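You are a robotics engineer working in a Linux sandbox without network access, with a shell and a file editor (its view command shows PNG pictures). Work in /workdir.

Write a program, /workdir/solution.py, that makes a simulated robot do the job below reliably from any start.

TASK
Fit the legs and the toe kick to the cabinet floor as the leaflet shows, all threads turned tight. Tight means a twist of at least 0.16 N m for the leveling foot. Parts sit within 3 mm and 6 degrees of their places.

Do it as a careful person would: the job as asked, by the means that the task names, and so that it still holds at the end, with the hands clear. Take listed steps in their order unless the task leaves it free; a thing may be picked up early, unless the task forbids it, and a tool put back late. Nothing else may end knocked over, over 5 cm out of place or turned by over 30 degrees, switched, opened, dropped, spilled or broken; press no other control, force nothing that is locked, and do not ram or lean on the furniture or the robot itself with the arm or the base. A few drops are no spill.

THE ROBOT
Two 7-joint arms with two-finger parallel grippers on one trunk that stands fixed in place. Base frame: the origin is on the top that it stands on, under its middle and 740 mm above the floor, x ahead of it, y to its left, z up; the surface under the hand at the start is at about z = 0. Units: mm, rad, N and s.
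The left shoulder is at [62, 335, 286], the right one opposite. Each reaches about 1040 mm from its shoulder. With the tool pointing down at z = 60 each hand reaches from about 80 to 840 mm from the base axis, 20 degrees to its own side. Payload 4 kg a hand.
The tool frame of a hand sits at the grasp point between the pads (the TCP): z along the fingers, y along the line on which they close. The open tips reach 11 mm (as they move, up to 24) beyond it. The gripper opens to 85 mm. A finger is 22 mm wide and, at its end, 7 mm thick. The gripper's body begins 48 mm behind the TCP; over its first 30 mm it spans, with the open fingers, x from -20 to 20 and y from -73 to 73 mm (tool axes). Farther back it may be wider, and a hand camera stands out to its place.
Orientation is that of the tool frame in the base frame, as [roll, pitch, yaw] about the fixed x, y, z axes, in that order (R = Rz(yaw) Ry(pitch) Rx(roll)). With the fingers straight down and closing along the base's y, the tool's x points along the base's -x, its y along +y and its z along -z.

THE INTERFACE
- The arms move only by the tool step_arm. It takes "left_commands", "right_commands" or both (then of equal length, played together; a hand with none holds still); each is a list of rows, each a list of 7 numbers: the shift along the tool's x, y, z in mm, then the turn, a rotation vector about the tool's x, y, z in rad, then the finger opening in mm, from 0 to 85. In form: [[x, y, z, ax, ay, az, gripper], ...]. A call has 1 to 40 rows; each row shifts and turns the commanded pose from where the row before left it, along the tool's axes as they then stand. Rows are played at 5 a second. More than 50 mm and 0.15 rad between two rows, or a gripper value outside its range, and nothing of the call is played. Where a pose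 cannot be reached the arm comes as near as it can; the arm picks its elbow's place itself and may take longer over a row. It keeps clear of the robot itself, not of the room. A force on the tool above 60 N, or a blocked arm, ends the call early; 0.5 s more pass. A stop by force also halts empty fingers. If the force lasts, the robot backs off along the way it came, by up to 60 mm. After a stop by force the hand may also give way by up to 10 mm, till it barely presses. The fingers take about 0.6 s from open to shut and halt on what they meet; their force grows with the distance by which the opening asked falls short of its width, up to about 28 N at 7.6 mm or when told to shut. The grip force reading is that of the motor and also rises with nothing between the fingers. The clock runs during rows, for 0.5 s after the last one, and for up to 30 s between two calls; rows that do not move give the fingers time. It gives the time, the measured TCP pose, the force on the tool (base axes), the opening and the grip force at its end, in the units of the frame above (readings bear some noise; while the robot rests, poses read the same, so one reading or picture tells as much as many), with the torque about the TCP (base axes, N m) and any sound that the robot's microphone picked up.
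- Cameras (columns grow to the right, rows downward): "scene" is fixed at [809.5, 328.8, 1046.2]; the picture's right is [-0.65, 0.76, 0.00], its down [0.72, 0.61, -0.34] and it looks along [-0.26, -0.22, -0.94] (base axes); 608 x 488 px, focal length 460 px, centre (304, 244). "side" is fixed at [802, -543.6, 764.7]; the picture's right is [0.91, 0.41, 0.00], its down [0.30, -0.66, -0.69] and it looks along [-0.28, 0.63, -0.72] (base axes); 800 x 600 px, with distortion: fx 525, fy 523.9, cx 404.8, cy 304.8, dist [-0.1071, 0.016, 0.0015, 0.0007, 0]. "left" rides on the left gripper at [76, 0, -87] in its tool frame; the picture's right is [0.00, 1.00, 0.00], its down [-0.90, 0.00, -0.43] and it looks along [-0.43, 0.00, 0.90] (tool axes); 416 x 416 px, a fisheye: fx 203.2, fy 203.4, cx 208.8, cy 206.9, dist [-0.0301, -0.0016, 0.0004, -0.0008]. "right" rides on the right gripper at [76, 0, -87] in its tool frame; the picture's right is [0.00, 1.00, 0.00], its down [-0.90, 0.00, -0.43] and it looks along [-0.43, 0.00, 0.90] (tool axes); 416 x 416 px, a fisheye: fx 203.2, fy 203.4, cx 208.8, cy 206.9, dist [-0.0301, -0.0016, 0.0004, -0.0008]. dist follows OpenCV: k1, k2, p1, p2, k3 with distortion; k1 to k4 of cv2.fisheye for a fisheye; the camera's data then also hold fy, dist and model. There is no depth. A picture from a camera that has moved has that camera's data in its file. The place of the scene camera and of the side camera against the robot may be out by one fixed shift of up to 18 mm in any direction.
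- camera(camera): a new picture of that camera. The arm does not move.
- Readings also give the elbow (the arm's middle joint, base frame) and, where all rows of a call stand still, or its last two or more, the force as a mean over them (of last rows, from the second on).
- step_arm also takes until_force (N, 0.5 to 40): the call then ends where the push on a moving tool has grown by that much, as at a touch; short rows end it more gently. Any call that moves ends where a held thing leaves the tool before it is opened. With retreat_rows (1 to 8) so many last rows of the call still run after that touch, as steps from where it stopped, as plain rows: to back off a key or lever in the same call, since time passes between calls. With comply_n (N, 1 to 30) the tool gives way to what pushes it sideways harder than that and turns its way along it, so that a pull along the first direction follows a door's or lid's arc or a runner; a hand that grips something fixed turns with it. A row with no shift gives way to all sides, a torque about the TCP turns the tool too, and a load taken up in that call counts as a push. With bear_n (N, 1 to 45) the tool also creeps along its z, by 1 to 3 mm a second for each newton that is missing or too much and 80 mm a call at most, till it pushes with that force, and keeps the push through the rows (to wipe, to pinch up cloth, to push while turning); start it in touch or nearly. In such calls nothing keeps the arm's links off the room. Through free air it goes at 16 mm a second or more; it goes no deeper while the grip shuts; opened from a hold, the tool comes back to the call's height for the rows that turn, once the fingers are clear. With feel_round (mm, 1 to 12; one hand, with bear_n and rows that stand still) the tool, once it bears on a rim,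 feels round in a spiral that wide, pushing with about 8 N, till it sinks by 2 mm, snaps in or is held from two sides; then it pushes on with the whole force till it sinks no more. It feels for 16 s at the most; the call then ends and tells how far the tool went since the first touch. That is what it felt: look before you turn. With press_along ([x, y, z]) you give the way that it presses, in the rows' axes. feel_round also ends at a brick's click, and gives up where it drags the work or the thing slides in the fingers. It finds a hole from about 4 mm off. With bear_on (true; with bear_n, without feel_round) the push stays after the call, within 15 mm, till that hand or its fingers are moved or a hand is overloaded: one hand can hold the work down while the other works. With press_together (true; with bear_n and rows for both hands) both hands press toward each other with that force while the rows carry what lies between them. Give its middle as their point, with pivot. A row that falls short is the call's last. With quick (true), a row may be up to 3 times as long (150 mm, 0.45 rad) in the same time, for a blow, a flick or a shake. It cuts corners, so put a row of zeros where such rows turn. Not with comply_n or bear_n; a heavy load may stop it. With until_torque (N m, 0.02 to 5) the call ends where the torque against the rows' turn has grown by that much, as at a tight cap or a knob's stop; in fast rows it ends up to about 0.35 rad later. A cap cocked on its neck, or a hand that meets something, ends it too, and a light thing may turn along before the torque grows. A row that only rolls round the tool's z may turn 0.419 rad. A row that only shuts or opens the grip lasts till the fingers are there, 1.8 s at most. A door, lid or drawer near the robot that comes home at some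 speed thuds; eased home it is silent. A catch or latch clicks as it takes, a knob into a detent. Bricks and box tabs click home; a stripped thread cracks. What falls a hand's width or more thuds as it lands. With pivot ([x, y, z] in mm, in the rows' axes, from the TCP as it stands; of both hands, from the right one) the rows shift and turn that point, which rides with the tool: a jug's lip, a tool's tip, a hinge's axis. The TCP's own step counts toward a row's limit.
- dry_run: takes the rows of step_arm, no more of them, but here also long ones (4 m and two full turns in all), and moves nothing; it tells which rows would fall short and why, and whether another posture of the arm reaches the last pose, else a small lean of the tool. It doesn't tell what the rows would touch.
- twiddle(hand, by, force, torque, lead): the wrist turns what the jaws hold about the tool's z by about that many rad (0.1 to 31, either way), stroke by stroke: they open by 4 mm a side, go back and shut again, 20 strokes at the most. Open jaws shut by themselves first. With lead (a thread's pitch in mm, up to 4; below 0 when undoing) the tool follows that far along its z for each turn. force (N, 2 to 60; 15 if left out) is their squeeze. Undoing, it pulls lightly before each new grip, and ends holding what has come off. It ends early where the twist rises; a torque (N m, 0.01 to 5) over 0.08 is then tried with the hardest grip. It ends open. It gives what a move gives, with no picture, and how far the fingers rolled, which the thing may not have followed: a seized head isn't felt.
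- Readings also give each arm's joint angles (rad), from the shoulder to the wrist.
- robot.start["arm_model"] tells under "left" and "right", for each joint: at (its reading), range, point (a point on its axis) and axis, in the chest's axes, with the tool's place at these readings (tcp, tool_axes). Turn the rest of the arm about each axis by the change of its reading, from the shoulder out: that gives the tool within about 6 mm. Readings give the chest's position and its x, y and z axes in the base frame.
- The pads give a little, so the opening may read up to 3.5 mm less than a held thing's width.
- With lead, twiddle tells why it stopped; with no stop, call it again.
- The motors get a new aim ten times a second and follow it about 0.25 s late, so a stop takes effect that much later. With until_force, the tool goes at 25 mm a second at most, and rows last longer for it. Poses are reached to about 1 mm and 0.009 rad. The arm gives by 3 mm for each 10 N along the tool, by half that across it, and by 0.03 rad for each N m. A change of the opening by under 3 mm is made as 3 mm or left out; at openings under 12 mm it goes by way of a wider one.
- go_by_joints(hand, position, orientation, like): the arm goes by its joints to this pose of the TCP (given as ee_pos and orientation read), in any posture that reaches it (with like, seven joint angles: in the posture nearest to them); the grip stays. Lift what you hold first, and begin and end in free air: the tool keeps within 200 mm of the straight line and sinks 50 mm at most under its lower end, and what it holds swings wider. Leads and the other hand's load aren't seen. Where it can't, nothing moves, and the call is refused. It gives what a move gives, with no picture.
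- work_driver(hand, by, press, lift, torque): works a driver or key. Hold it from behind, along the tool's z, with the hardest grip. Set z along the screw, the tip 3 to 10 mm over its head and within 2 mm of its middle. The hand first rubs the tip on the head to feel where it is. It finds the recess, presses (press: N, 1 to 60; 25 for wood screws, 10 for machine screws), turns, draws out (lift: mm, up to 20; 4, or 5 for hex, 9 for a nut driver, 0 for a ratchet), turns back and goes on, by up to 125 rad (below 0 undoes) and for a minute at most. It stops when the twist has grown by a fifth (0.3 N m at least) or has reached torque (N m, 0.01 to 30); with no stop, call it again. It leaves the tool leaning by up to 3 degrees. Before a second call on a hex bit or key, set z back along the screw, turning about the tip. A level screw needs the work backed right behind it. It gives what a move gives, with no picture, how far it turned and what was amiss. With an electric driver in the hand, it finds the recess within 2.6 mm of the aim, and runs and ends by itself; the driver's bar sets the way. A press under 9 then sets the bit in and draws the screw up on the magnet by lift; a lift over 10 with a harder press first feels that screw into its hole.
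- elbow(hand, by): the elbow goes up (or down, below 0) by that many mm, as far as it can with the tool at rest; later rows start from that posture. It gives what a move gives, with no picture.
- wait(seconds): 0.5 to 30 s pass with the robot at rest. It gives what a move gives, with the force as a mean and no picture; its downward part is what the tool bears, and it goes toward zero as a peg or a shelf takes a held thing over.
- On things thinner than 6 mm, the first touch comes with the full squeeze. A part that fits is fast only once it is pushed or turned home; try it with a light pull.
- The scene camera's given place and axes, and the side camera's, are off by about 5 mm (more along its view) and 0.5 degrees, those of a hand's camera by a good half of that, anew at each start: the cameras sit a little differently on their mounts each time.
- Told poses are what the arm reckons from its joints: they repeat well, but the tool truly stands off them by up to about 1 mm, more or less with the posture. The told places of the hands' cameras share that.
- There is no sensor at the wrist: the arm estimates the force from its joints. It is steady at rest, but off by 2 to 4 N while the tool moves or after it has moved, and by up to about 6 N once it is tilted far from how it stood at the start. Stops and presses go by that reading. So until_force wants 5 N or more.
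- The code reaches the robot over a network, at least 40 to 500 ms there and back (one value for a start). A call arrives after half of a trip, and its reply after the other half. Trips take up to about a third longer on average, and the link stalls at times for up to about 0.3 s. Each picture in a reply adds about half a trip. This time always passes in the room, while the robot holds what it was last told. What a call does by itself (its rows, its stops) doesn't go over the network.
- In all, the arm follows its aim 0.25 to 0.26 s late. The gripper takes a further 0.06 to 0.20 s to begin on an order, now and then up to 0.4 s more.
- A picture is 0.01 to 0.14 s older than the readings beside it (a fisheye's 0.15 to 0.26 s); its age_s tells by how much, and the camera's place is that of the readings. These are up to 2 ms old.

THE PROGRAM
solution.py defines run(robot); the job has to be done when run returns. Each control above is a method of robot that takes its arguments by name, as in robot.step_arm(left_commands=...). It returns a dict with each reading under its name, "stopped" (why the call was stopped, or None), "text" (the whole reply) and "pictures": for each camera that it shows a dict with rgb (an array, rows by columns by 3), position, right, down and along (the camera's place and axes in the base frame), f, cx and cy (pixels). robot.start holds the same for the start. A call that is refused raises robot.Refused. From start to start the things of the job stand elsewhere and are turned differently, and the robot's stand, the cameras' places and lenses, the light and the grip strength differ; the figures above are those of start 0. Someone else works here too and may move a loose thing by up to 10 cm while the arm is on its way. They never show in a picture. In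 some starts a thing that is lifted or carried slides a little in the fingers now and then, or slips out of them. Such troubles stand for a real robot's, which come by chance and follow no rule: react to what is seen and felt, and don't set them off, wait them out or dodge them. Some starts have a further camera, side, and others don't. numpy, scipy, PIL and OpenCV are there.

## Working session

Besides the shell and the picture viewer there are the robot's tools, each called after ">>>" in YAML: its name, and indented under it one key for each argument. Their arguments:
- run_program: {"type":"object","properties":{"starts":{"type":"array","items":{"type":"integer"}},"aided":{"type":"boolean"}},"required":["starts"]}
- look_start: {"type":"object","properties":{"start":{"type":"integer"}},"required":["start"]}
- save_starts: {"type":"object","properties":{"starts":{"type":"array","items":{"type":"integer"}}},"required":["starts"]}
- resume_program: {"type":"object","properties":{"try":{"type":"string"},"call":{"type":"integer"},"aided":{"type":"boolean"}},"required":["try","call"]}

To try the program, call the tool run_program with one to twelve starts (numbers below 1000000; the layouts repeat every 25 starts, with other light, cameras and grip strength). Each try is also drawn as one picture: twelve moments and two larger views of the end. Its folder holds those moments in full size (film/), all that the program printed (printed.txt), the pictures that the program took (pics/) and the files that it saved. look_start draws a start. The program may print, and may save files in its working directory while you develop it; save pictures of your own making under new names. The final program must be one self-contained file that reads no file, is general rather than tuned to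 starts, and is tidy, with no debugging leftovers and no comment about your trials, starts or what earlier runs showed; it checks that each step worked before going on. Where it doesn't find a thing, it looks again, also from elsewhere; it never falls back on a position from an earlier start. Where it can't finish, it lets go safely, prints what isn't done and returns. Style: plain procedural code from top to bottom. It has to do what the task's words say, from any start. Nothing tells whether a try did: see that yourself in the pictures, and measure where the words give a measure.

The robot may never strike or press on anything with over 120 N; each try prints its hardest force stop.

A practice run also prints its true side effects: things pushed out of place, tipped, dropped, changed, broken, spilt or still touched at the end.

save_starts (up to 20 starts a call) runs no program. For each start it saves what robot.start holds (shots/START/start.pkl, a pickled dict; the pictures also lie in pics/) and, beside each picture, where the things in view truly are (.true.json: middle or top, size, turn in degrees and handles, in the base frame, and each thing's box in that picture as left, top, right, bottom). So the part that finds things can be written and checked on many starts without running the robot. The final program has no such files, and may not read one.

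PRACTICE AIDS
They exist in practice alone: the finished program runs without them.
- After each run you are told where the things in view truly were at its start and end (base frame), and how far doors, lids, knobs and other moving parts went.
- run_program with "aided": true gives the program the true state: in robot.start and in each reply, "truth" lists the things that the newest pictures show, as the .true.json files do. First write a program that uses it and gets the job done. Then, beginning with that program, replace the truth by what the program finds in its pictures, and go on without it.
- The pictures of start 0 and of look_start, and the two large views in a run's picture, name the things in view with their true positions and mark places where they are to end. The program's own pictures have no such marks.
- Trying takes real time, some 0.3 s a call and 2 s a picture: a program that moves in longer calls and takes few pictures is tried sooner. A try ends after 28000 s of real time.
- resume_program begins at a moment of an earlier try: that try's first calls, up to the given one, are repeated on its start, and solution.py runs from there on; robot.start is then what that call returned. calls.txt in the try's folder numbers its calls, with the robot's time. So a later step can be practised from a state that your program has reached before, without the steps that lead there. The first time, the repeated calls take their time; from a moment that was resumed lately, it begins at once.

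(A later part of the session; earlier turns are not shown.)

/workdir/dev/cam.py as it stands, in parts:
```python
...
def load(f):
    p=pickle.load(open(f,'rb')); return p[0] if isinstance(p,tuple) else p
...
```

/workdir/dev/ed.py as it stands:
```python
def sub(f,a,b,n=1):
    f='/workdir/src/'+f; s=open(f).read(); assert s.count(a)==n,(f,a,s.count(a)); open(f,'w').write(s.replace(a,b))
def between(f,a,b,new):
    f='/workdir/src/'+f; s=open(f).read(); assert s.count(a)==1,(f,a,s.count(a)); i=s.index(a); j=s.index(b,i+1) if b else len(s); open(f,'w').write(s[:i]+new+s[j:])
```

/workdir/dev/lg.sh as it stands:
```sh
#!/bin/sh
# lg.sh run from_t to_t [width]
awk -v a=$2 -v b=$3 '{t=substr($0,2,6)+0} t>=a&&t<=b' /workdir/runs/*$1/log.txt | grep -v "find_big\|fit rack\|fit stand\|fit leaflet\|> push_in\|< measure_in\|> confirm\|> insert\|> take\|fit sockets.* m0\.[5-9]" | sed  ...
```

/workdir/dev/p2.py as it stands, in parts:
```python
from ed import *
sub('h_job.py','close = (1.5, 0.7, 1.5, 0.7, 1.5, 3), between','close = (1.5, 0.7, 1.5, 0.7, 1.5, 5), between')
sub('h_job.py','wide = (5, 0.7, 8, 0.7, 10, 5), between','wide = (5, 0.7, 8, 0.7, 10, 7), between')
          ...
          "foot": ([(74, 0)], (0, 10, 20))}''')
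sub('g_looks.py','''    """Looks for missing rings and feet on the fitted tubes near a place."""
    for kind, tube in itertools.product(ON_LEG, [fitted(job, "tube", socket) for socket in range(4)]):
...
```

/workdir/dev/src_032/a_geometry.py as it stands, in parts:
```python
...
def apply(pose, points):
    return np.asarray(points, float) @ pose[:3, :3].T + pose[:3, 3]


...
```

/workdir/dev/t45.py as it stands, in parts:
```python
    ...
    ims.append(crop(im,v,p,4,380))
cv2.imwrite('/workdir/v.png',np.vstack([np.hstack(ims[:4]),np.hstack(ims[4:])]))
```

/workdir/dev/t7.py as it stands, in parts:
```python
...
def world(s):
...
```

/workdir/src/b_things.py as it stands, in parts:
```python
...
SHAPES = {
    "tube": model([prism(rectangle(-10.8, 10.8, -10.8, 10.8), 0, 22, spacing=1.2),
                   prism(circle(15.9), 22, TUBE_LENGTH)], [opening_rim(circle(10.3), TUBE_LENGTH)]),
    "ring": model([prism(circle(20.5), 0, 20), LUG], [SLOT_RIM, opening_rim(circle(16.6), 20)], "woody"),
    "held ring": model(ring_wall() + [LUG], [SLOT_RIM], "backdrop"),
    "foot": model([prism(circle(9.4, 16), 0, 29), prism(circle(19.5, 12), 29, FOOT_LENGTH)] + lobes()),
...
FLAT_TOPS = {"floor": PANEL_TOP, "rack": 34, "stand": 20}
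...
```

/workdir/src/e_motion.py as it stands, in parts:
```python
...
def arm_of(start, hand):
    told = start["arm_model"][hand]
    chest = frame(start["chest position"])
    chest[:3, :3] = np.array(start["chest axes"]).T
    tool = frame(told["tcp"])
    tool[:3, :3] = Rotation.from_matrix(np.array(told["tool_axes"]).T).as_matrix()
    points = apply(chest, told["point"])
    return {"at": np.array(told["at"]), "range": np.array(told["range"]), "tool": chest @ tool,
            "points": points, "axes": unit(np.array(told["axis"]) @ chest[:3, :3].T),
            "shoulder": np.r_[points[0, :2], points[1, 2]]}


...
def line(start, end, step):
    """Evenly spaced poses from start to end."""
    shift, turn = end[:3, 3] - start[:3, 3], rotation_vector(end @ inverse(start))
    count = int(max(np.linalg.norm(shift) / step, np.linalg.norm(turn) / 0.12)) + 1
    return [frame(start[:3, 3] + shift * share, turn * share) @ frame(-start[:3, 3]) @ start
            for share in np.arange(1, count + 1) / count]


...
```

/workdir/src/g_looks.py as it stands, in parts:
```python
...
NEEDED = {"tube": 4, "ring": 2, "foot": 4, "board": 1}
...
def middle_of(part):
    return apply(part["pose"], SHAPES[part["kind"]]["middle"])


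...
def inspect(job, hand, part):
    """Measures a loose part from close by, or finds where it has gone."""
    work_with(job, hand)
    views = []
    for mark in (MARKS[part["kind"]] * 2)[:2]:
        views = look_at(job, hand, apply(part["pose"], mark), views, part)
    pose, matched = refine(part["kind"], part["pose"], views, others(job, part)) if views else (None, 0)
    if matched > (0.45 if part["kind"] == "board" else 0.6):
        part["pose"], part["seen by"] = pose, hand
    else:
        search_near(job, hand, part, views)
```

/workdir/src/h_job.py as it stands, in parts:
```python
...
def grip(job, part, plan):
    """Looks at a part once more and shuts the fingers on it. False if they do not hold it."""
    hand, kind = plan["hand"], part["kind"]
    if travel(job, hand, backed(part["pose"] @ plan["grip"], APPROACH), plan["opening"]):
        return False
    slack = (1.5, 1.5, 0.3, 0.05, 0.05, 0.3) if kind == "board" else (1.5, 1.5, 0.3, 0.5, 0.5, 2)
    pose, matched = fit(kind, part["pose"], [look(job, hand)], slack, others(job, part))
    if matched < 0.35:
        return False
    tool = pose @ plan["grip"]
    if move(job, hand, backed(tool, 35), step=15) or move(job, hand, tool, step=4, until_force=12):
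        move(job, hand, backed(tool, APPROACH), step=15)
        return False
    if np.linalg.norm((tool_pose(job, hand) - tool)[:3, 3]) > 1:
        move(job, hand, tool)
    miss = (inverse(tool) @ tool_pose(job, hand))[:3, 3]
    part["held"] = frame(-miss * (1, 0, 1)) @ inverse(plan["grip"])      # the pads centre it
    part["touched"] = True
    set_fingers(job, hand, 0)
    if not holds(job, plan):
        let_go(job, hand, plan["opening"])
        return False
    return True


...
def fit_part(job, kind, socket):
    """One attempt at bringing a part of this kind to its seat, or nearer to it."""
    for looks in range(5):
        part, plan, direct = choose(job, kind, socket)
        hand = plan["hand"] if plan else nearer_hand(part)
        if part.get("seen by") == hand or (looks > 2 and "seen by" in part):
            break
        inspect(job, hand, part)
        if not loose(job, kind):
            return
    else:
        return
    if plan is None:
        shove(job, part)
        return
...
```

View /workdir/runs/033_start138/film.png

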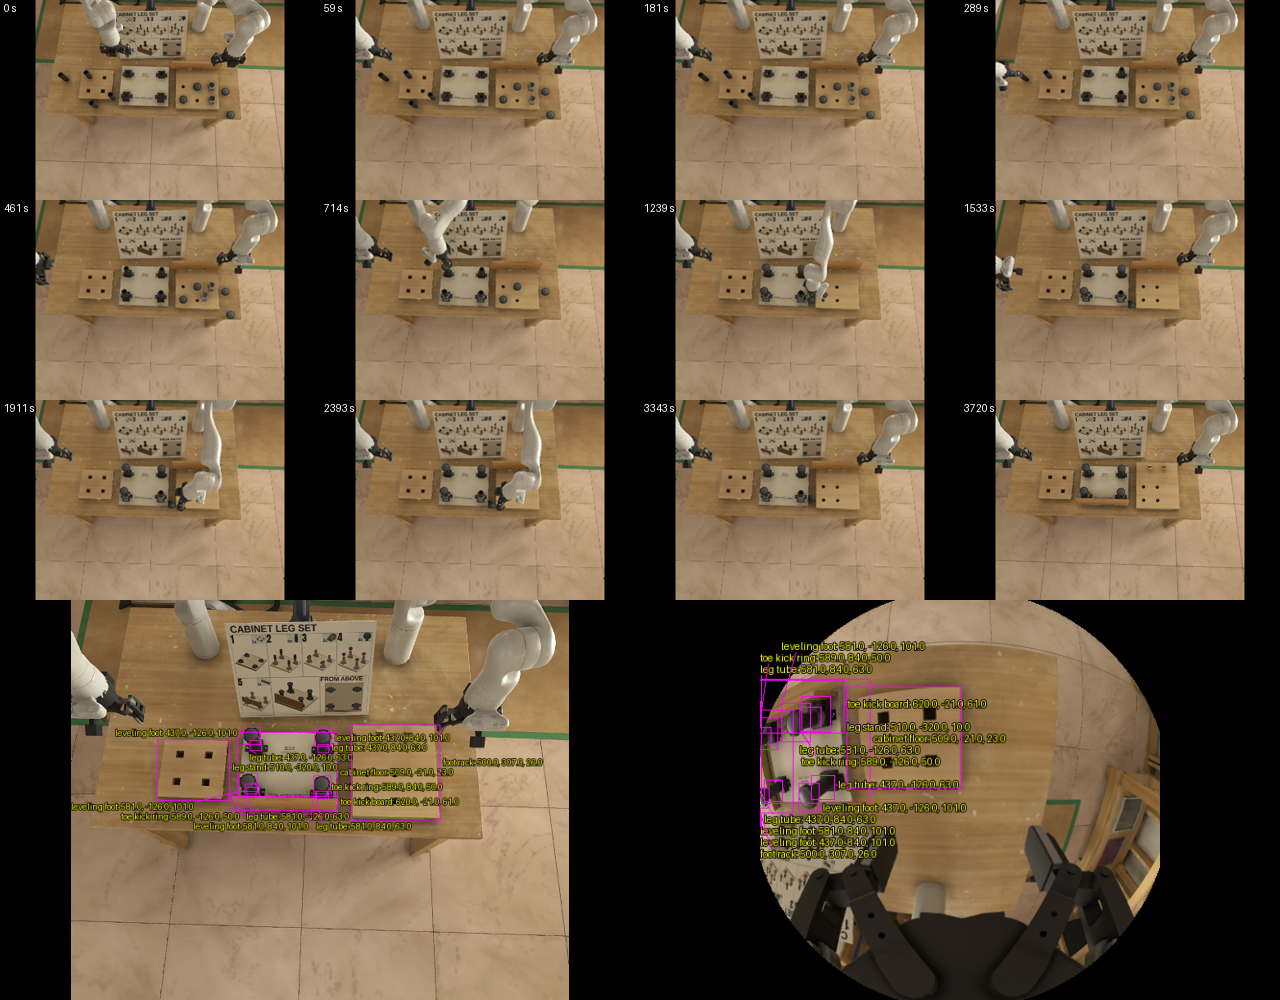

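```bash
cd /workdir; dev/lg.sh 033_start138 1165 3400 175 | grep -v "fit sockets\|refine\|> inspect" | head -150
```

```text
[1169.0 #447] < take => True
[1172.0 #449] * go_by_joints left {} p [581.6 143.4 212.3] F [-0.4 -2. 0.4] w 0.0 dt1.4 heard: thud stopped: the held thing left the tool
[1172.0 #449] TRAVEL FAILED left (554.4 78.1 194.9|y0.0 t180.0) stopped: the held thing left the tool; the commanded pose is now the measured one
[1172.0 #449] < insert => False
[1183.2 #455] > search_near left foot(581.2 143.2 160.4|y7.5 t0.6) [view view]
[1199.0 #459] identify [593. 144. 43.] foot(577.7 140.7 6.7|y115.1 t50.9) m0.49 p0.92 
[1199.0 #459] > search_legs [581.41 143.27 181.37] 70
[1199.0 #459] > fit_part foot 0
[1199.0 #459] < choose foot 0 => [foot(577.7 140.7 6.7|y115.1 t50.9) None False]
[1199.0 #459] > shove foot(577.7 140.7 6.7|y115.1 t50.9)
[1241.1 #464] * left {'until_force': 10} p [572.4 147.9 38.4] F [0.9 2. -0.4] w 0.0 dt1.9 row 6: TOUCH
[1245.4 #467] > search_near left foot(577.7 140.7 6.7|y115.1 t50.9)
[1262.0 #477] identify [605. 144. 42.] foot(584.7 140.3 7.1|y115.2 t53.3) m0.45 p0.92 
[1262.0 #477] > search_legs [592.55 147.4 19.96] 70
[1262.0 #477] > fit_part foot 0
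[1262.0 #477] < choose foot 0 => [foot(584.7 140.3 7.1|y115.2 t53.3) None False]
[1262.0 #477] > shove foot(584.7 140.3 7.1|y115.2 t53.3)
[1316.3 #485] > search_near left foot(584.7 140.3 7.1|y115.2 t53.3)
[1330.5 #493] identify [635. 148. 38.] foot(617.7 140.3 8.1|y110.4 t61.7) m0.54 p0.88 
[1330.5 #493] > search_legs [599.93 147.46 19.69] 70
[1330.5 #493] > fit_part foot 0
[1330.5 #493] < choose foot 0 => [foot(617.7 140.3 8.1|y110.4 t61.7) None False]
[1368.7 #497] > search_near left foot(617.7 140.3 8.1|y110.4 t61.7) [view view]
[1376.8 #501] identify [637. 148. 37.] foot(617.4 140.1 8.8|y110.4 t62.6) m0.56 p0.82 
[1376.8 #501] > search_legs [634.73 147.45 18.04] 70
[1376.8 #501] < choose foot 0 => [foot(617.4 140.1 8.8|y110.4 t62.6) None False]
[1376.8 #501] > shove foot(617.4 140.1 8.8|y110.4 t62.6)
[1419.4 #505] * left {'until_force': 10} p [663.3 147.2 30.3] F [1.5 2.5 0. ] w 0.0 dt2.8 row 10: TOUCH
[1423.4 #508] > search_near left foot(617.4 140.1 8.8|y110.4 t62.6)
[1441.6 #516] identify [626. 148. 38.] foot(606.2 138.5 11.1|y136.5 t66.8) m0.51 p0.87 
[1441.6 #516] > search_legs [634.51 147.4 18.44] 70
[1441.6 #516] > survey 
[1532.6 #559] identify [378. 299. 61.] board(391.1 296.5 32.8|y0.3 t0.1) m0.63 p0.58 
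[1532.6 #559] identify [618. 147. 38.] foot(606.1 140.7 10.9|y107.6 t66.3) m0.48 p0.78 
[1532.6 #559] > search_legs 
[1532.6 #559] > fit_part foot 0
[1532.6 #559] < choose foot 0 => [foot(606.1 140.7 10.9|y107.6 t66.3) plan<right w48 o60 cost10.2 lean75> False]
[1580.4 #566] > search_near right foot(606.1 140.7 10.9|y107.6 t66.3) [view view]
[1600.8 #572] identify [619. 147. 36.] foot(603.9 137.3 11.2|y111.2 t65.8) m0.42 p0.89 
[1600.8 #572] > search_legs [623.84 148.15 19.4 ] 70
[1600.8 #572] < choose foot 0 => [foot(603.9 137.3 11.2|y111.2 t65.8) None False]
[1645.5 #579] < choose foot 0 => [foot(606.0 138.9 11.0|y110.0 t66.5) plan<right w48 o60 cost10.4 lean75> False]
[1697.6 #588] > search_near right foot(606.0 138.9 11.0|y110.0 t66.5) [view view]
[1718.1 #594] identify [618. 148. 35.] foot(603.3 137.4 11.0|y111.0 t66.1) m0.42 p0.90 
[1718.1 #594] > search_legs [623.29 147.39 19.42] 70
[1718.1 #594] < choose foot 0 => [foot(603.3 137.4 11.0|y111.0 t66.1) None False]
[1718.1 #594] > shove foot(603.3 137.4 11.0|y111.0 t66.1)
[1718.1 #594] > survey 
[1835.6 #637] identify [380. 298. 62.] board(391.5 295.8 33.9|y0.2 t0.2) m0.59 p0.52 
[1835.6 #637] identify [614. 146. 41.] foot(605.5 140.7 11.2|y134.5 t67.4) m0.46 p0.79 
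[1835.6 #637] > search_legs 
[1835.6 #637] > fit_part foot 0
[1835.6 #637] < choose foot 0 => [foot(605.5 140.7 11.2|y134.5 t67.4) None False]
[1879.4 #643] < choose foot 0 => [foot(606.1 139.1 11.7|y138.7 t66.6) plan<right w48 o72 cost10.2 lean75> False]
[1927.1 #650] > search_near right foot(606.1 139.1 11.7|y138.7 t66.6) [view view]
[1954.6 #656] identify [621. 149. 34.] foot(603.5 137.0 10.9|y135.5 t67.4) m0.45 p0.91 
[1954.6 #656] > search_legs [623.35 147.69 20.07] 70
[1954.6 #656] < choose foot 0 => [foot(603.5 137.0 10.9|y135.5 t67.4) None False]
[2001.0 #662] < choose foot 0 => [foot(606.1 138.7 12.1|y137.7 t67.2) plan<right w48 o72 cost10.2 lean75> False]
[2044.3 #668] fit foot 1 (605.4 136.8 12.1|y138.5 t67.2) m0.15 d [-0.6 -1.9 -0. ] 
[2044.3 #668] < take => False
[2057.8 #674] > search_near right foot(606.1 138.7 12.1|y137.7 t67.2) [view view]
[2078.1 #680] identify [618. 148. 36.] foot(603.5 137.3 10.8|y134.3 t66.9) m0.46 p0.89 
[2078.1 #680] > search_legs [623.37 147.41 20.25] 70
[2078.1 #680] > fit_part foot 0
[2078.1 #680] < choose foot 0 => [foot(603.5 137.3 10.8|y134.3 t66.9) None False]
[2122.8 #687] < choose foot 0 => [foot(606.0 139.0 11.8|y138.6 t66.4) plan<right w48 o72 cost10.1 lean75> False]
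[2174.8 #696] > search_near right foot(606.0 139.0 11.8|y138.6 t66.4) [view view]
[2195.3 #702] identify [619. 149. 34.] foot(603.4 137.1 11.3|y110.6 t67.0) m0.47 p0.88 
[2195.3 #702] > search_legs [623.25 147.57 20.24] 70
[2195.3 #702] < choose foot 0 => [foot(603.4 137.1 11.3|y110.6 t67.0) None False]
[2239.9 #709] < choose foot 0 => [foot(606.0 139.0 11.1|y109.3 t66.5) plan<right w48 o72 cost10.3 lean75> False]
[2283.5 #715] fit foot 1 (604.3 136.4 11.1|y109.4 t66.5) m0.26 d [-1.7 -2.6 0. ] 
[2283.5 #715] < take => False
[2296.9 #721] > search_near right foot(606.0 139.0 11.1|y109.3 t66.5) [view view]
[2317.2 #727] identify [619. 148. 35.] foot(603.1 137.2 11.6|y110.6 t66.8) m0.46 p0.89 
[2317.2 #727] > search_legs [623.29 147.53 19.46] 70
[2317.2 #727] > fit_part foot 0
[2317.2 #727] < choose foot 0 => [foot(603.1 137.2 11.6|y110.6 t66.8) None False]
[2361.8 #734] < choose foot 0 => [foot(606.0 138.8 10.9|y109.6 t66.5) plan<right w48 o72 cost10.7 lean75> False]
[2414.1 #743] > search_near right foot(606.0 138.8 10.9|y109.6 t66.5) [view view]
[2434.6 #749] identify [618. 148. 35.] foot(603.5 136.8 11.6|y111.3 t66.2) m0.45 p0.90 
[2434.6 #749] > search_legs [623.23 147.44 19.3 ] 70
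[2434.6 #749] < choose foot 0 => [foot(603.5 136.8 11.6|y111.3 t66.2) None False]
[2479.2 #756] < choose foot 0 => [foot(606.0 139.0 11.2|y109.6 t66.3) plan<right w48 o72 cost10.7 lean75> False]
[2522.6 #762] fit foot 1 (604.5 137.1 11.2|y110.7 t66.3) m0.27 d [-1.5 -1.9 0. ] 
[2522.6 #762] < take => False
[2536.0 #768] > search_near right foot(606.0 139.0 11.2|y109.6 t66.3) [view view]
[2556.6 #774] identify [620. 150. 33.] foot(603.4 137.2 11.6|y110.9 t66.7) m0.49 p0.88 
[2556.6 #774] > search_legs [623.19 147.5 19.67] 70
[2556.6 #774] > survey 
[2641.6 #811] identify [383. 294. 63.] board(391.0 297.2 32.9|y0.5 t0.1) m0.62 p0.50 
[2641.6 #811] identify [614. 145. 40.] foot(606.3 140.5 10.7|y134.3 t65.8) m0.45 p0.74 
[2641.6 #811] > search_legs 
[2641.6 #811] > fit_part foot 0
[2641.6 #811] < choose foot 0 => [foot(606.3 140.5 10.7|y134.3 t65.8) None False]
[2685.5 #817] < choose foot 0 => [foot(606.1 139.3 11.9|y138.6 t66.4) plan<right w48 o72 cost10.2 lean75> False]
[2733.3 #824] > search_near right foot(606.1 139.3 11.9|y138.6 t66.4) [view view]
[2761.1 #830] identify [620. 147. 36.] foot(603.1 137.4 11.4|y111.8 t67.0) m0.41 p0.91 
[2761.1 #830] > search_legs [623.44 147.77 20.27] 70
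[2761.1 #830] < choose foot 0 => [foot(603.1 137.4 11.4|y111.8 t67.0) None False]
[2807.5 #836] < choose foot 0 => [foot(606.3 138.7 12.0|y109.8 t67.1) None False]
[2807.5 #836] > shove foot(606.3 138.7 12.0|y109.8 t67.1)
[2855.2 #843] > search_near left foot(606.3 138.7 12.0|y109.8 t67.1)
[2875.7 #853] identify [599. 144. 42.] foot(573.3 137.9 23.1|y113.1 t89.5) m0.38 p0.94 
[2875.7 #853] > search_legs [623.6 147.37 20.2 ] 70
[2875.7 #853] > fit_part foot 0
[2875.7 #853] < choose foot 0 => [foot(573.3 137.9 23.1|y113.1 t89.5) plan<right w19 o31 cost11.3 lean105> False]
[2921.8 #860] > search_near right foot(573.3 137.9 23.1|y113.1 t89.5) [view view]
[2947.7 #864] identify [590. 142. 41.] foot(570.7 135.2 23.9|y111.1 t91.9) m0.41 p0.94 
[2947.7 #864] > search_legs [591.92 147.62 23.3 ] 70
[2947.7 #864] < choose foot 0 => [foot(570.7 135.2 23.9|y111.1 t91.9) plan<left w19 o31 cost10.0 lean90> False]
[2994.7 #870] > search_near left foot(570.7 135.2 23.9|y111.1 t91.9) [view view]
[3009.6 #874] identify [598. 141. 42.] foot(573.4 137.0 23.6|y113.7 t89.2) m0.32 p0.92 
[3009.6 #874] > search_legs [589.37 144.75 23.17] 70
[3009.6 #874] < choose foot 0 => [foot(573.4 137.0 23.6|y113.7 t89.2) plan<right w19 o31 cost11.4 lean105> False]
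[3052.5 #880] > search_near right foot(573.4 137.0 23.6|y113.7 t89.2) [view view]
[3078.9 #884] identify [590. 142. 41.] foot(570.3 135.1 24.6|y111.7 t91.6) m0.39 p0.94 
[3078.9 #884] > search_legs [591.81 147.04 23.87] 70
[3078.9 #884] < choose foot 0 => [foot(570.3 135.1 24.6|y111.7 t91.6) plan<left w19 o31 cost10.0 lean90> False]
[3122.5 #889] fit foot 1 (571.8 137.6 24.5|y111.2 t91.6) m0.30 d [1.4 2.5 -0.1] 
[3122.5 #889] < take => False
[3131.7 #893] > search_near left foot(570.3 135.1 24.6|y111.7 t91.6) [view view]
[3147.5 #897] identify [595. 143. 44.] foot(573.5 136.7 23.1|y113.8 t89.2) m0.28 p0.93 
[3147.5 #897] identify [463. 93. 61.] None 
[3147.5 #897] identify [553. 80. 65.] foot(573.0 137.0 27.5|y95.8 t63.2) m0.10 p0.83 
[3147.5 #897] identify [421. 113. 53.] None 
[3147.5 #897] > search_legs [588.9 144.89 23.99] 70
[3165.8 #903] on_leg foot 0 (580.6 83.5 95.5|y101.2 t1.2) m0.04 
[3165.8 #903] > survey 
[3251.5 #946] identify [380. 297. 62.] board(391.4 296.2 33.1|y0.4 t0.2) m0.62 p0.52 
[3251.5 #946] identify [588. 142. 44.] foot(572.9 138.7 23.8|y117.1 t89.8) m0.44 p0.86 
[3251.5 #946] > search_legs 
[3251.5 #946] > fit_part foot 0
[3251.5 #946] < choose foot 0 => [foot(572.9 138.7 23.8|y117.1 t89.8) plan<left w19 o31 cost8.9 lean90> False]
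[3296.1 #952] > search_near left foot(572.9 138.7 23.8|y117.1 t89.8) [view view]
[3310.9 #956] identify [597. 142. 43.] foot(573.1 137.7 23.6|y113.2 t89.8) m0.36 p0.92 
[3310.9 #956] > search_legs [591.6 148.25 23.9 ] 70
[3310.9 #956] < choose foot 0 => [foot(573.1 137.7 23.6|y113.2 t89.8) plan<right w19 o31 cost11.4 lean105> False]
[3352.5 #962] > search_near right foot(573.1 137.7 23.6|y113.2 t89.8) [view view]
[3378.3 #966] identify [590. 142. 41.] foot(570.0 135.5 25.5|y111.6 t91.7) m0.38 p0.92 
[3378.3 #966] > search_legs [591.66 147.59 23.72] 70
[3378.3 #966] < choose foot 0 => [foot(570.0 135.5 25.5|y111.6 t91.7) plan<left w19 o31 cost9.9 lean90> False]
```

```bash
cd /workdir/dev; python3 - <<'E'
from ed import *
sub('h_job.py','''        if part.get("seen by") == hand or (looks > 2 and "seen by" in part):
''','''        if part.get("seen by") == hand or (plan and looks > 1 and "seen by" in part):
''')
sub('h_job.py','''    if matched < 0.35:
        return False
    tool = pose @ plan["grip"]
''','''    if matched < min(0.35, 0.5 * part.get("matched", 1)):       # a cramped part never shows well
        return False
    tool = pose @ plan["grip"]
''')
sub('g_looks.py','''        part["pose"], part["seen by"] = pose, hand
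''','''        part.update({"pose": pose, "matched": matched, "seen by": hand})
''')
E
cd ..; ./mk.sh dev/wrap.py; ls runs/033_start138 | grep job_ | sort -t_ -k2 -n | tr '\n' ' '; sed -n '455,462p' runs/033_start138/calls.txt | cut -c1-150; echo 033_start138/job_459.pkl > dev/resume.txt;  dev/lg.sh 033_start138 3378 3720 175 | grep -v "fit sockets\|refine\|> inspect" | head -40; grep -h "fit \(tube\|ring\|foot\|board\) 1 " runs/03[23]_*/log.txt | grep -o " m0\.[0-9]" | sort | uniq -c
```

```text
job_64.pkl job_88.pkl job_112.pkl job_137.pkl job_162.pkl job_217.pkl job_280.pkl job_310.pkl job_334.pkl job_347.pkl job_371.pkl job_384.pkl job_421.pkl job_434.pkl job_459.pkl job_477.pkl job_493.pkl job_559.pkl job_637.pkl job_680.pkl job_727.pkl job_811.pkl job_853.pkl job_946.pkl job_996.pkl job_1015.pkl job_1027.pkl job_1046.pkl 455 1183.4 s camera
456 1187.3 s go_by_joints
457 1187.5 s camera
458 1199.0 s go_by_joints
459 1199.2 s camera
460 1230.6 s step_arm
461 1233.6 s go_by_joints
462 1235.3 s step_arm
[3378.3 #966] identify [590. 142. 41.] foot(570.0 135.5 25.5|y111.6 t91.7) m0.38 p0.92 
[3378.3 #966] > search_legs [591.66 147.59 23.72] 70
[3378.3 #966] < choose foot 0 => [foot(570.0 135.5 25.5|y111.6 t91.7) plan<left w19 o31 cost9.9 lean90> False]
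[3424.6 #972] > search_near left foot(570.0 135.5 25.5|y111.6 t91.7) [view view]
[3435.3 #976] identify [598. 141. 43.] foot(573.5 137.1 23.5|y141.4 t88.5) m0.35 p0.91 
[3435.3 #976] > search_legs [588.65 145.13 24.85] 70
[3435.3 #976] < choose foot 0 => [foot(573.5 137.1 23.5|y141.4 t88.5) plan<left w19 o31 cost10.7 lean90> False]
[3474.4 #980] fit foot 1 (573.2 137.5 23.5|y140.4 t88.5) m0.37 d [-0.4 0.4 0. ] 
[3483.2 #985] < take => True
[3483.2 #985] > lay_down foot(572.4 138.0 102.0|y140.0 t88.4) plan<left w19 o31 cost10.7 lean90>
[3498.2 #990] * left {'until_force': 7} p [443.2 502.6 40.8] F [0.1 1.8 -1.1] w 20.2 dt5.3 row 21: TOUCH
[3498.2 #990] lower 4 7 => 9.26
[3501.4 #992] < lay_down => True
[3508.5 #996] > fit_part foot 0
[3508.5 #996] < choose foot 0 => [foot(430.6 513.3 25.0|y54.1 t90.4) plan<left w48 o72 cost5.7 lean45> True]
[3517.0 #999] fit foot 1 (430.9 512.9 24.9|y54.3 t90.2) m0.74 d [0.3 -0.4 -0.1] 
[3525.2 #1003] < take => True
[3533.0 #1007] fit tube 1 (581.6 85.6 17.8|y90.4 t0.5) m0.87 d [0.1 0.2 -0.2] 
[3539.2 #1011] lower 2 6 => -0.14
[3540.9 #1012] lower 2 8 => 2.97
[3540.9 #1012] < push_in => 0.97
[3544.1 #1014] < insert => True
[3544.1 #1015] fit foot 1 (582.3 84.9 92.8|y14.6 t0.4) m0.81 d [0.3 0.6 0.8] 
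[3544.1 #1015] < confirm => True
[3544.1 #1015] > tighten foot(582.3 84.9 92.8|y14.6 t0.4)
[3619.8 #1023] * twiddle left {'by': 25} p [581.4 83.9 127.5] F [1. 1.9 -1.2] w 70.6 dt64.3 fingers rolled: 15.708 strokes: 6
[3646.9 #1024] * twiddle left {'by': 25} p [580.5 84.6 126.7] F [2.2 1.7 -3.1] w 70.6 dt27.1 fingers rolled: 2.513 strokes: 3 stopped: the twist at the wrist rose to the torqu
[3649.7 #1027] fit foot 1 (582.0 85.5 80.6|y15.0 t0.5) m0.78 d [-0.1 -0.1 -0.1] 
[3649.7 #1027] < confirm => True
[3649.7 #1027] > fit_part board 0
[3649.7 #1027] < choose board 0 => [board(391.4 296.2 33.1|y0.4 t0.2) plan<left w12 o36 cost0.5 lean0> True]
[3655.9 #1031] < choose board 0 => [board(391.9 298.3 32.0|y0.4 t0.4) plan<left w12 o36 cost0.5 lean0> True]
[3660.5 #1034] fit ring 1 (581.9 86.0 40.4|y-1.0 t0.5) m0.62 d [-0.3 -0.2 0.6] 
[3660.5 #1034] < confirm => True
[3665.9 #1038] fit ring 1 (582.4 -124.0 39.0|y0.5 t0.6) m0.79 d [-0.9 -0.6 -0.7] 
[3665.9 #1038] < confirm => True
[3672.2 #1042] fit board 1 (391.8 297.5 32.0|y0.2 t0.4) m0.69 d [-0.1 -0.8 0. ] 
[3679.9 #1046] < take => True
[3679.9 #1046] > hang_board board(391.6 297.6 111.8|y0.5 t0.2) plan<left w12 o36 cost0.5 lean0>
[3695.6 #1053] * left {'until_force': 6} p [638.1 -19.5 92.3] F [1.5 1.6 -2.7] w 11.9 dt4.3 row 18: TOUCH
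      1  m0.0
      1  m0.1
      3  m0.2
      3  m0.3
      2  m0.4
     15  m0.5
     68  m0.6
    130  m0.7
    358  m0.8
    256  m0.9
```

>>> resume_program:
  try: "runs/033_start138"
  call: 459

```text
start 138: the program ran to its end; ended at 3091 s after 493 calls; force stops 0; side effects: none; picture: runs/034_start138/film.png
truly, at the start (base frame, mm): cabinet floor middle [510.0, -20.0, 23.0], turned 90.0 degrees; leg tube middle [483.0, -515.0, 45.0], turned -103.0 degrees; leg tube middle [596.0, -208.0, 45.0], turned -4.0 degrees; leg tube middle [465.0, -365.0, 49.0], turned 90.0 degrees; leg tube middle [650.0, -312.0, 45.0], turned 138.0 degrees; toe kick ring middle [598.0, 390.0, 44.0], turned 90.0 degrees; toe kick ring middle [513.0, 390.0, 44.0], turned 90.0 degrees; toe kick board middle [385.0, 295.0, 77.0], turned 90.0 degrees; leveling foot middle [600.0, 220.0, 27.0], turned 90.0 degrees; leveling foot middle [684.0, 500.0, 21.0], turned -115.0 degrees; leveling foot middle [541.0, 478.0, 21.0], turned -54.0 degrees; leveling foot middle [515.0, 305.0, 27.0], turned 90.0 degrees; foot rack middle [500.0, 305.0, 26.0], turned 90.0 degrees; leg stand middle [510.0, -320.0, 10.0], turned 90.0 degrees; cabinet leg leaflet middle [216.0, 16.0, 133.0], turned 93.0 degrees
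truly, at the end (base frame, mm): cabinet floor middle [510.0, -21.0, 23.0], turned 90.0 degrees; leg tube middle [582.0, -126.0, 63.0], turned 1.0 degrees; leg tube middle [438.0, 84.0, 63.0], turned 88.0 degrees; leg tube middle [437.0, -126.0, 63.0], turned 90.0 degrees; leg tube middle [583.0, 84.0, 63.0], turned -90.0 degrees; toe kick ring middle [589.0, -126.0, 50.0], turned 90.0 degrees; toe kick ring middle [590.0, 84.0, 50.0], turned 89.0 degrees; toe kick board middle [386.0, 296.0, 77.0], turned 90.0 degrees; leveling foot middle [615.0, 146.0, 18.0], turned 34.0 degrees; leveling foot middle [437.0, -126.0, 101.0], turned 105.0 degrees; leveling foot middle [582.0, -126.0, 101.0], turned -39.0 degrees; leveling foot middle [438.0, 84.0, 101.0], turned 104.0 degrees; foot rack middle [500.0, 306.0, 26.0], turned 90.0 degrees; leg stand middle [510.0, -320.0, 10.0], turned 90.0 degrees
resume /workdir/runs/033_start138/job_459.pkl 1.0
Not done: the foot of leg 1
Not done: the toe kick board
time 3091.4 calls 952 cpu 2145
```

```bash
cd /workdir; dev/lg.sh 034_start138 1165 3400 165 | grep -v "fit sockets\|refine\|> inspect\|search_legs\|board(" | head -90
```

```text
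[1199.2 #459] > fit_part foot 0
[1199.2 #459] < choose foot 0 => [foot(577.7 140.7 6.7|y115.1 t50.9) None False]
[1199.2 #459] > shove foot(577.7 140.7 6.7|y115.1 t50.9)
[1247.6 #467] > search_near left foot(577.7 140.7 6.7|y115.1 t50.9)
[1261.5 #475] identify [627. 147. 39.] foot(611.0 139.3 8.2|y112.2 t62.3) m0.51 p0.88 
[1261.5 #475] > fit_part foot 0
[1261.5 #475] < choose foot 0 => [foot(611.0 139.3 8.2|y112.2 t62.3) None False]
[1303.0 #479] > search_near left foot(611.0 139.3 8.2|y112.2 t62.3) [view view]
[1313.1 #483] identify [628. 148. 41.] foot(610.7 139.5 8.0|y112.2 t60.9) m0.51 p0.83 
[1313.1 #483] < choose foot 0 => [foot(610.7 139.5 8.0|y112.2 t60.9) None False]
[1313.1 #483] > shove foot(610.7 139.5 8.0|y112.2 t60.9)
[1313.1 #483] > survey 
[1422.9 #525] identify [619. 148. 38.] foot(611.1 139.7 7.5|y114.6 t61.2) m0.48 p0.76 
[1422.9 #525] > fit_part foot 0
[1422.9 #525] < choose foot 0 => [foot(611.1 139.7 7.5|y114.6 t61.2) None False]
[1466.9 #531] < choose foot 0 => [foot(610.9 138.9 8.0|y112.9 t62.0) None False]
[1466.9 #531] > shove foot(610.9 138.9 8.0|y112.9 t62.0)
[1514.8 #538] > search_near left foot(610.9 138.9 8.0|y112.9 t62.0)
[1532.9 #546] identify [599. 145. 41.] foot(573.2 139.8 8.0|y108.3 t62.0) m0.29 p0.91 
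[1532.9 #546] identify [468. 86. 59.] None 
[1532.9 #546] identify [609. -47. 75.] None 
[1532.9 #546] identify [557. 93. 65.] foot(578.1 164.8 24.9|y17.3 t64.2) m0.11 p0.71 
[1532.9 #546] > survey 
[1628.3 #589] identify [585. 142. 43.] foot(573.6 139.9 7.8|y111.8 t62.6) m0.38 p0.86 
[1628.3 #589] > fit_part foot 0
[1628.3 #589] < choose foot 0 => [foot(573.6 139.9 7.8|y111.8 t62.6) None False]
[1672.9 #595] > search_near left foot(573.6 139.9 7.8|y111.8 t62.6) [view view]
[1687.7 #599] identify [597. 143. 42.] foot(574.0 138.9 7.0|y114.9 t59.6) m0.42 p0.90 
[1687.7 #599] < choose foot 0 => [foot(574.0 138.9 7.0|y114.9 t59.6) None False]
[1687.7 #599] > shove foot(574.0 138.9 7.0|y114.9 t59.6)
[1738.8 #607] > search_near left foot(574.0 138.9 7.0|y114.9 t59.6)
[1752.8 #615] identify [629. 147. 39.] foot(612.3 139.5 8.4|y113.4 t62.2) m0.54 p0.90 
[1752.8 #615] > survey 
[1837.8 #652] identify [619. 146. 38.] foot(612.2 140.0 8.7|y113.4 t62.6) m0.46 p0.74 
[1837.8 #652] > fit_part foot 0
[1837.8 #652] < choose foot 0 => [foot(612.2 140.0 8.7|y113.4 t62.6) None False]
[1881.6 #658] < choose foot 0 => [foot(612.3 138.8 8.4|y112.5 t62.0) plan<right w48 o60 cost10.3 lean75> False]
[1933.8 #667] > search_near right foot(612.3 138.8 8.4|y112.5 t62.0) [view view]
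[1953.7 #673] identify [624. 147. 34.] foot(609.3 136.4 7.8|y112.6 t62.4) m0.45 p0.91 
[1953.7 #673] < choose foot 0 => [foot(609.3 136.4 7.8|y112.6 t62.4) None False]
[2001.6 #679] < choose foot 0 => [foot(612.2 139.1 8.0|y112.8 t61.8) None False]
[2001.6 #679] > shove foot(612.2 139.1 8.0|y112.8 t61.8)
[2049.1 #686] > search_near left foot(612.2 139.1 8.0|y112.8 t61.8)
[2067.3 #694] identify [599. 145. 41.] foot(573.7 139.5 8.4|y113.7 t62.4) m0.41 p0.91 
[2067.3 #694] > fit_part foot 0
[2067.3 #694] < choose foot 0 => [foot(573.7 139.5 8.4|y113.7 t62.4) None False]
[2112.3 #702] > search_near left foot(573.7 139.5 8.4|y113.7 t62.4) [view view]
[2122.6 #706] identify [601. 142. 44.] foot(574.5 138.5 7.8|y143.7 t61.1) m0.41 p0.91 
[2122.6 #706] < choose foot 0 => [foot(574.5 138.5 7.8|y143.7 t61.1) None False]
[2122.6 #706] > shove foot(574.5 138.5 7.8|y143.7 t61.1)
[2173.6 #714] > search_near left foot(574.5 138.5 7.8|y143.7 t61.1)
[2187.7 #722] identify [626. 146. 40.] foot(610.1 139.2 8.3|y113.1 t60.8) m0.49 p0.88 
[2187.7 #722] > fit_part foot 0
[2187.7 #722] < choose foot 0 => [foot(610.1 139.2 8.3|y113.1 t60.8) None False]
[2229.2 #726] > search_near left foot(610.1 139.2 8.3|y113.1 t60.8) [view view]
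[2239.4 #730] identify [629. 150. 40.] foot(609.8 139.3 8.8|y112.7 t61.9) m0.53 p0.85 
[2239.4 #730] < choose foot 0 => [foot(609.8 139.3 8.8|y112.7 t61.9) None False]
[2239.4 #730] > shove foot(609.8 139.3 8.8|y112.7 t61.9)
[2288.9 #737] > search_near left foot(609.8 139.3 8.8|y112.7 t61.9)
[2307.1 #745] identify [598. 145. 41.] foot(571.9 139.5 9.3|y118.6 t62.1) m0.28 p0.90 
[2307.1 #745] identify [468. 86. 59.] None 
[2307.1 #745] identify [608. -48. 75.] None 
[2307.1 #745] identify [556. 90. 67.] foot(574.9 159.8 27.0|y38.9 t65.1) m0.11 p0.72 
[2307.1 #745] > survey 
[2404.2 #788] identify [584. 142. 42.] foot(571.9 139.8 8.0|y118.8 t64.1) m0.38 p0.88 
[2404.2 #788] > fit_part foot 0
[2404.2 #788] < choose foot 0 => [foot(571.9 139.8 8.0|y118.8 t64.1) None False]
[2448.8 #794] > search_near left foot(571.9 139.8 8.0|y118.8 t64.1) [view view]
[2463.5 #798] identify [596. 142. 42.] foot(572.7 138.9 7.8|y115.4 t60.3) m0.41 p0.90 
[2463.5 #798] < choose foot 0 => [foot(572.7 138.9 7.8|y115.4 t60.3) None False]
[2463.5 #798] > shove foot(572.7 138.9 7.8|y115.4 t60.3)
[2515.2 #806] > search_near left foot(572.7 138.9 7.8|y115.4 t60.3)
[2529.4 #814] identify [623. 146. 40.] foot(607.5 138.9 7.3|y117.4 t60.5) m0.48 p0.87 
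[2529.4 #814] > survey 
[2621.1 #857] identify [613. 147. 39.] foot(606.8 139.1 8.5|y116.5 t61.8) m0.49 p0.77 
[2621.1 #857] > fit_part foot 0
[2621.1 #857] < choose foot 0 => [foot(606.8 139.1 8.5|y116.5 t61.8) None False]
[2665.1 #863] < choose foot 0 => [foot(607.1 138.2 8.0|y116.8 t61.0) None False]
[2665.1 #863] > shove foot(607.1 138.2 8.0|y116.8 t61.0)
[2712.6 #870] > search_near left foot(607.1 138.2 8.0|y116.8 t61.0)
[2733.4 #880] identify [595. 145. 40.] foot(568.5 139.5 8.4|y111.0 t62.3) m0.38 p0.91 
[2733.4 #880] > fit_part foot 0
[2733.4 #880] < choose foot 0 => [foot(568.5 139.5 8.4|y111.0 t62.3) None False]
[2773.7 #884] > search_near left foot(568.5 139.5 8.4|y111.0 t62.3) [view view]
[2786.8 #888] identify [591. 145. 40.] foot(568.4 139.0 8.6|y115.0 t62.4) m0.39 p0.90 
[2786.8 #888] < choose foot 0 => [foot(568.4 139.0 8.6|y115.0 t62.4) None False]
[2786.8 #888] > shove foot(568.4 139.0 8.6|y115.0 t62.4)
[2840.5 #896] > search_near left foot(568.4 139.0 8.6|y115.0 t62.4)
[2854.6 #904] identify [620. 147. 39.] foot(603.2 139.1 8.2|y112.2 t61.0) m0.47 p0.88 
[2854.6 #904] > fit_part foot 0
```

```bash
cd /workdir/dev; cat t7.py | head -40; cat t16.py | head -40; cat lib.py | head -50; ls ../shots | head -40 | tr '\n' ' '
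```

```text
from lib import *
import json
NM={'cabinet floor':'floor','foot rack':'rack','leg stand':'stand','cabinet leg leaflet':'leaflet','toe kick board':'board','leg tube':'tube','leveling foot':'foot','toe kick ring':'ring'}
def world(s):
    st=pickle.load(open(f'/workdir/shots/{s}/start.pkl','rb')); T={}
    for f in glob.glob(f'/workdir/shots/{s}/pics/*.true.json'):
        for o in json.load(open(f))['things']: T[(o['name'],tuple(o['centre']))]=o
    things=[{'kind':'arm base','pose':frame((60,s*330,0))} for s in(1,-1)]
    rng=np.random.default_rng(s)
    for o in T.values():
        k=NM[o['name']]; c=np.array(o['centre']); tl=o.get('tilt',0)
        P=turned(Z,o['yaw']-90)
        if tl: P=turned(Z,rng.uniform(0,360))@turned(X,tl)@turned(Z,15 if k=='foot' else 0)
        P=frame(c)@P@frame(-SHAPES[k]['middle'])
        if k in('floor','rack','stand','leaflet'): P[2,3]=0
        things.append({'kind':k,'pose':P})
    job={'arms':{h:arm_of(st,h) for h in HANDS},'things':things,'floor':[t for t in things if t['kind']=='floor'][0],'last':{}}
    return job
def setpose(job,h,P,q):
    job['last'][h+'_ee_pos']=P[:3,3]; job['last'][h+'_orientation']=Rotation.from_matrix(P[:3,:3]).as_euler('xyz'); job['last'][h+'_joint angles']=q
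def park(job,h):
    P=pointing_down((480,SIDE[h]*420,290)); setpose(job,h,P,posture(job['arms'][h],P)); assert np.abs(forward(job['arms'][h],joints_of(job,h))-P).max()<8
def go(job,h,G,op,load=None,tag=''):
    if op and next(routes(job,h,G,op,load),None) is None: print('      NO ROUTE',tag,tool_pose(job,h)[:3,3],G[:3,3],joints_of(job,h))
    q=posture(job['arms'][h],G); assert np.abs(forward(job['arms'][h],q)-G).max()<12 or not np.isfinite(strain(job['arms'][h],G)),(q,G)
    setpose(job,h,G,q)
def lean(P): return round(180-tilt_of(P))
if __name__=='__main__':
  for s in map(int,sys.argv[1:]):
    job=world(s); t=time.time(); out=f'{s}:'
    for kind,socks in (('tube',[0,2,1,3]),('ring',[1,0]),('foot',[1,3,0,2]),('board',[0])):
        out+=' | '+kind
        for so in socks:
          for attempt in range(4):
            for h in HANDS: park(job,h)
            parts=[p for p in job['things'] if p['kind']==kind and 'socket' not in p]
            opts=[(pl,p) for p in parts for pl in itertools.islice(plans(job,p,seat_goals(job,kind,so)),1)]; direct=bool(opts)
            if not opts: opts=[(pl,p) for p in parts for pl in itertools.islice(plans(job,p,rest_goals(job,p,[0],seat_goals(job,kind,so))),1)]
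            if not opts: out+=' NONE'; break
            pl,p=min(opts,key=lambda o:o[0]['cost']); h=pl['hand']; take=p['pose']@pl['grip']; put=pl['goal']@pl['grip']
from lib import *
def lean(P): return round(180-tilt_of(P))
def solve_part(job,p,socket):
    out=''
    for step in range(5):
        t=time.time(); pl=None
        for lvl,goals in enumerate(stages(job,p,socket)):
            pl=next(plans(job,p,goals),None) if goals else None
            if pl: break
        if not pl: return out+' NONE %ds'%(time.time()-t)
        out+=' [L%d %s %d>%d c%.1f t%d@%d,%d %ds]'%(lvl,pl['hand'][0],lean(p['pose']@pl['grip']),lean(pl['goal']@pl['grip']),pl['cost'],tilt_of(pl['goal']),*pl['goal'][:2,3],time.time()-t)
        if lvl==0: return out
        p['pose']=frame(rng.normal(0,3,3)*(1,1,0))@frame(pl['goal'][:3,3],Z*rng.normal(0,.05))@frame(-pl['goal'][:3,3])@pl['goal']@turned(Z,rng.normal(0,7))
    return out+' LOOP'
rng=np.random.default_rng(0)
if __name__=='__main__':
  job=loadjob('017_start26',193)
  p=[t for t in job['things'] if t['kind']=='tube' and 'socket' not in t and abs(t['pose'][1,3])<50][0]
  print([(t['kind'],t.get('socket')) for t in job['things'] if t['kind']=='tube'])
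  for hd in range(0,360,45):
    p['pose']=resting('tube',job['floor']['pose'][:3,3],18,hd,90,rng.uniform(0,90))
    print(hd,solve_part(job,p,3),flush=True)
import glob,pickle,sys,time
for _f in sorted(glob.glob('/workdir/src/[a-z]_*.py')): exec(compile(open(_f).read(),_f,'exec'))
sys.path.insert(0,'/workdir/dev')
from cam import gam,grid
np.set_printoptions(precision=2,suppress=True,linewidth=200)
def loadview(f):
    p,t=pickle.load(open(f,'rb')); v=view_of(p,p['hand'],p['tool'],p['width']); v['truth']=t; v['name']=f.split('/')[-1][:-4]; return v
def loadrun(d):
    job={'mounts':{h:np.eye(4) for h in HANDS}}
    sv=[loadview(f) for f in sorted(glob.glob(d+'/sv_*.pkl'))]; cal=[loadview(f) for f in sorted(glob.glob(d+'/cal_*.pkl'))]
    job['wood']={h:wood_colour([v for v in sv if v['hand']==h]) for h in HANDS}
    for v in sv+cal: develop(job,v)
    T={}
    for v in sv+cal:
        for o in v['truth']: T.setdefault((o['name'],tuple(np.round(np.array(o['centre'])/30))),o)
    return job,sv,cal,list(T.values())
RUNS=['/workdir/runs/012_start26']+sorted(glob.glob('/workdir/runs/013_*'))
def overlay(v,things,s=2,others=()):
    im=cv2.resize(gam(v['rgb'][...,::-1],0.7),None,fx=s,fy=s,interpolation=cv2.INTER_CUBIC)
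    for k,T in things:
        P,o,_=outline(SHAPES[k],T,v,others)
        for a in project(v,apply(T,P)): cv2.circle(im,tuple(((a+.5)*s).astype(int)),1 if s>2 else 0,(0,255,0),-1)
    return im
def crop(im,v,p,s,size):
    c=(project(v,np.array(p,float))*s).astype(int).clip(size//2,int(416*s)-size//2); return im[c[1]-size//2:c[1]+size//2,c[0]-size//2:c[0]+size//2]
def records(d):
    f=open(glob.glob(f'/workdir/runs/*{d}*/rec.pkl')[-1] if not d.startswith('/') else d+'/rec.pkl','rb'); L=[]
    try:
        while True: L.append(pickle.load(f))
    except (EOFError,pickle.UnpicklingError): pass
    return L
def recviews(d):
    """views by call number"""
    L=records(d); job={'last':L[0]}; V={}
    for n,(name,k,r) in enumerate(L[1:],1):
        if isinstance(r,str): continue
        if name=='camera':
            h=k['camera']; V[n]=view_of(r['pictures'][h],h,tool_pose(job,h),job['last'][h+'_grip_width']); V[n]['truth']=r.get('truth')
        else: job['last']=r
    return V
def recjob(d):
    V=recviews(d); L=list(V.values()); sv=L[:20]
    job={'mounts':{h:np.eye(4) for h in HANDS},'wood':{h:wood_colour([v for v in sv if v['hand']==h]) for h in HANDS}}
    for v in L[:30]: develop(job,v)
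    F,q=find_big('floor',sv)
    for h in HANDS: calibrate(job,h,F,[v for v in L[:30] if v['hand']==h])
    for v in L: develop(job,v)
    job['F']=F
    return job,V
def loadjob(d,n=None):
0 1 10 11 12 13 14 15 16 17 18 19 2 20 21 22 23 24 3 4 5 6 7 8 9 
```

```bash
cd /workdir/dev; cat > t30.py <<'E'
from t7 import *
out=[]
for s in range(25):
    st=pickle.load(open(f'/workdir/shots/{s}/start.pkl','rb')); p=st['pictures']['scene']; job=world(s)
    xs,ys=np.meshgrid(np.arange(560,820,1.),np.arange(-100,100,1.),indexing='ij')
    P=np.dstack([xs,ys,0*xs])-np.array(p['position']); R=np.array([p['right'],p['down'],p['along']]); L=P@R.T
    px=L[...,:2]/L[...,2:]*p['f']+(p['cx'],p['cy'])
    im=cv2.remap(p['rgb'],px.astype(np.float32),None,cv2.INTER_LINEAR)[...,::-1].copy()
    fr={t['kind']:apply(t['pose'],SHAPES[t['kind']]['hull'])[:,0].max().round() for t in job['things'] if t['kind'] in FLAT_TOPS}
    print(s,fr,max(middle_of(t)[0] for t in job['things'] if t['kind'] in NEEDED).round())
    for x in (640,680,720,760): cv2.line(im,(0,x-560),(25,x-560),(0,0,255),1)
    cv2.putText(im,str(s),(150,250),0,0.6,(255,0,0),2); out.append(im)
out+= [0*im]*3
cv2.imwrite('/workdir/v.png',np.vstack([np.hstack(out[i:i+7]) for i in range(0,28,7)]))
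E
python3 t30.py
```

```text
0 {'floor': np.float64(661.0), 'rack': np.float64(650.0), 'stand': np.float64(605.0)} 644.0
1 {'floor': np.float64(628.0), 'rack': np.float64(650.0), 'stand': np.float64(605.0)} 676.0
2 {'floor': np.float64(595.0), 'rack': np.float64(600.0), 'stand': np.float64(559.0)} 617.0
3 {'floor': np.float64(649.0), 'rack': np.float64(650.0), 'stand': np.float64(605.0)} 653.0
4 {'floor': np.float64(657.0), 'rack': np.float64(650.0), 'stand': np.float64(605.0)} 662.0
5 {'floor': np.float64(641.0), 'stand': np.float64(605.0), 'rack': np.float64(650.0)} 658.0
6 {'floor': np.float64(610.0), 'rack': np.float64(600.0), 'stand': np.float64(555.0)} 611.0
7 {'floor': np.float64(634.0), 'rack': np.float64(650.0), 'stand': np.float64(605.0)} 678.0
8 {'floor': np.float64(617.0), 'rack': np.float64(650.0), 'stand': np.float64(605.0)} 663.0
9 {'floor': np.float64(640.0), 'rack': np.float64(650.0), 'stand': np.float64(605.0)} 650.0
10 {'floor': np.float64(640.0), 'rack': np.float64(650.0), 'stand': np.float64(605.0)} 661.0
11 {'floor': np.float64(572.0), 'rack': np.float64(600.0), 'stand': np.float64(555.0)} 627.0
12 {'floor': np.float64(633.0), 'stand': np.float64(602.0), 'rack': np.float64(650.0)} 654.0
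13 {'floor': np.float64(640.0), 'rack': np.float64(650.0), 'stand': np.float64(605.0)} 684.0
14 {'floor': np.float64(640.0), 'rack': np.float64(650.0), 'stand': np.float64(605.0)} 679.0
15 {'floor': np.float64(638.0), 'rack': np.float64(650.0), 'stand': np.float64(605.0)} 643.0
16 {'floor': np.float64(640.0), 'stand': np.float64(605.0), 'rack': np.float64(650.0)} 647.0
17 {'floor': np.float64(650.0), 'rack': np.float64(650.0), 'stand': np.float64(605.0)} 675.0
18 {'floor': np.float64(632.0), 'stand': np.float64(605.0), 'rack': np.float64(643.0)} 695.0
19 {'floor': np.float64(630.0), 'rack': np.float64(650.0), 'stand': np.float64(605.0)} 689.0
20 {'floor': np.float64(663.0), 'rack': np.float64(648.0), 'stand': np.float64(621.0)} 659.0
21 {'floor': np.float64(611.0), 'rack': np.float64(650.0), 'stand': np.float64(605.0)} 688.0
22 {'floor': np.float64(634.0), 'rack': np.float64(650.0), 'stand': np.float64(605.0)} 676.0
23 {'floor': np.float64(640.0), 'rack': np.float64(650.0), 'stand': np.float64(605.0)} 619.0
24 {'floor': np.float64(625.0), 'rack': np.float64(600.0), 'stand': np.float64(555.0)} 589.0
```

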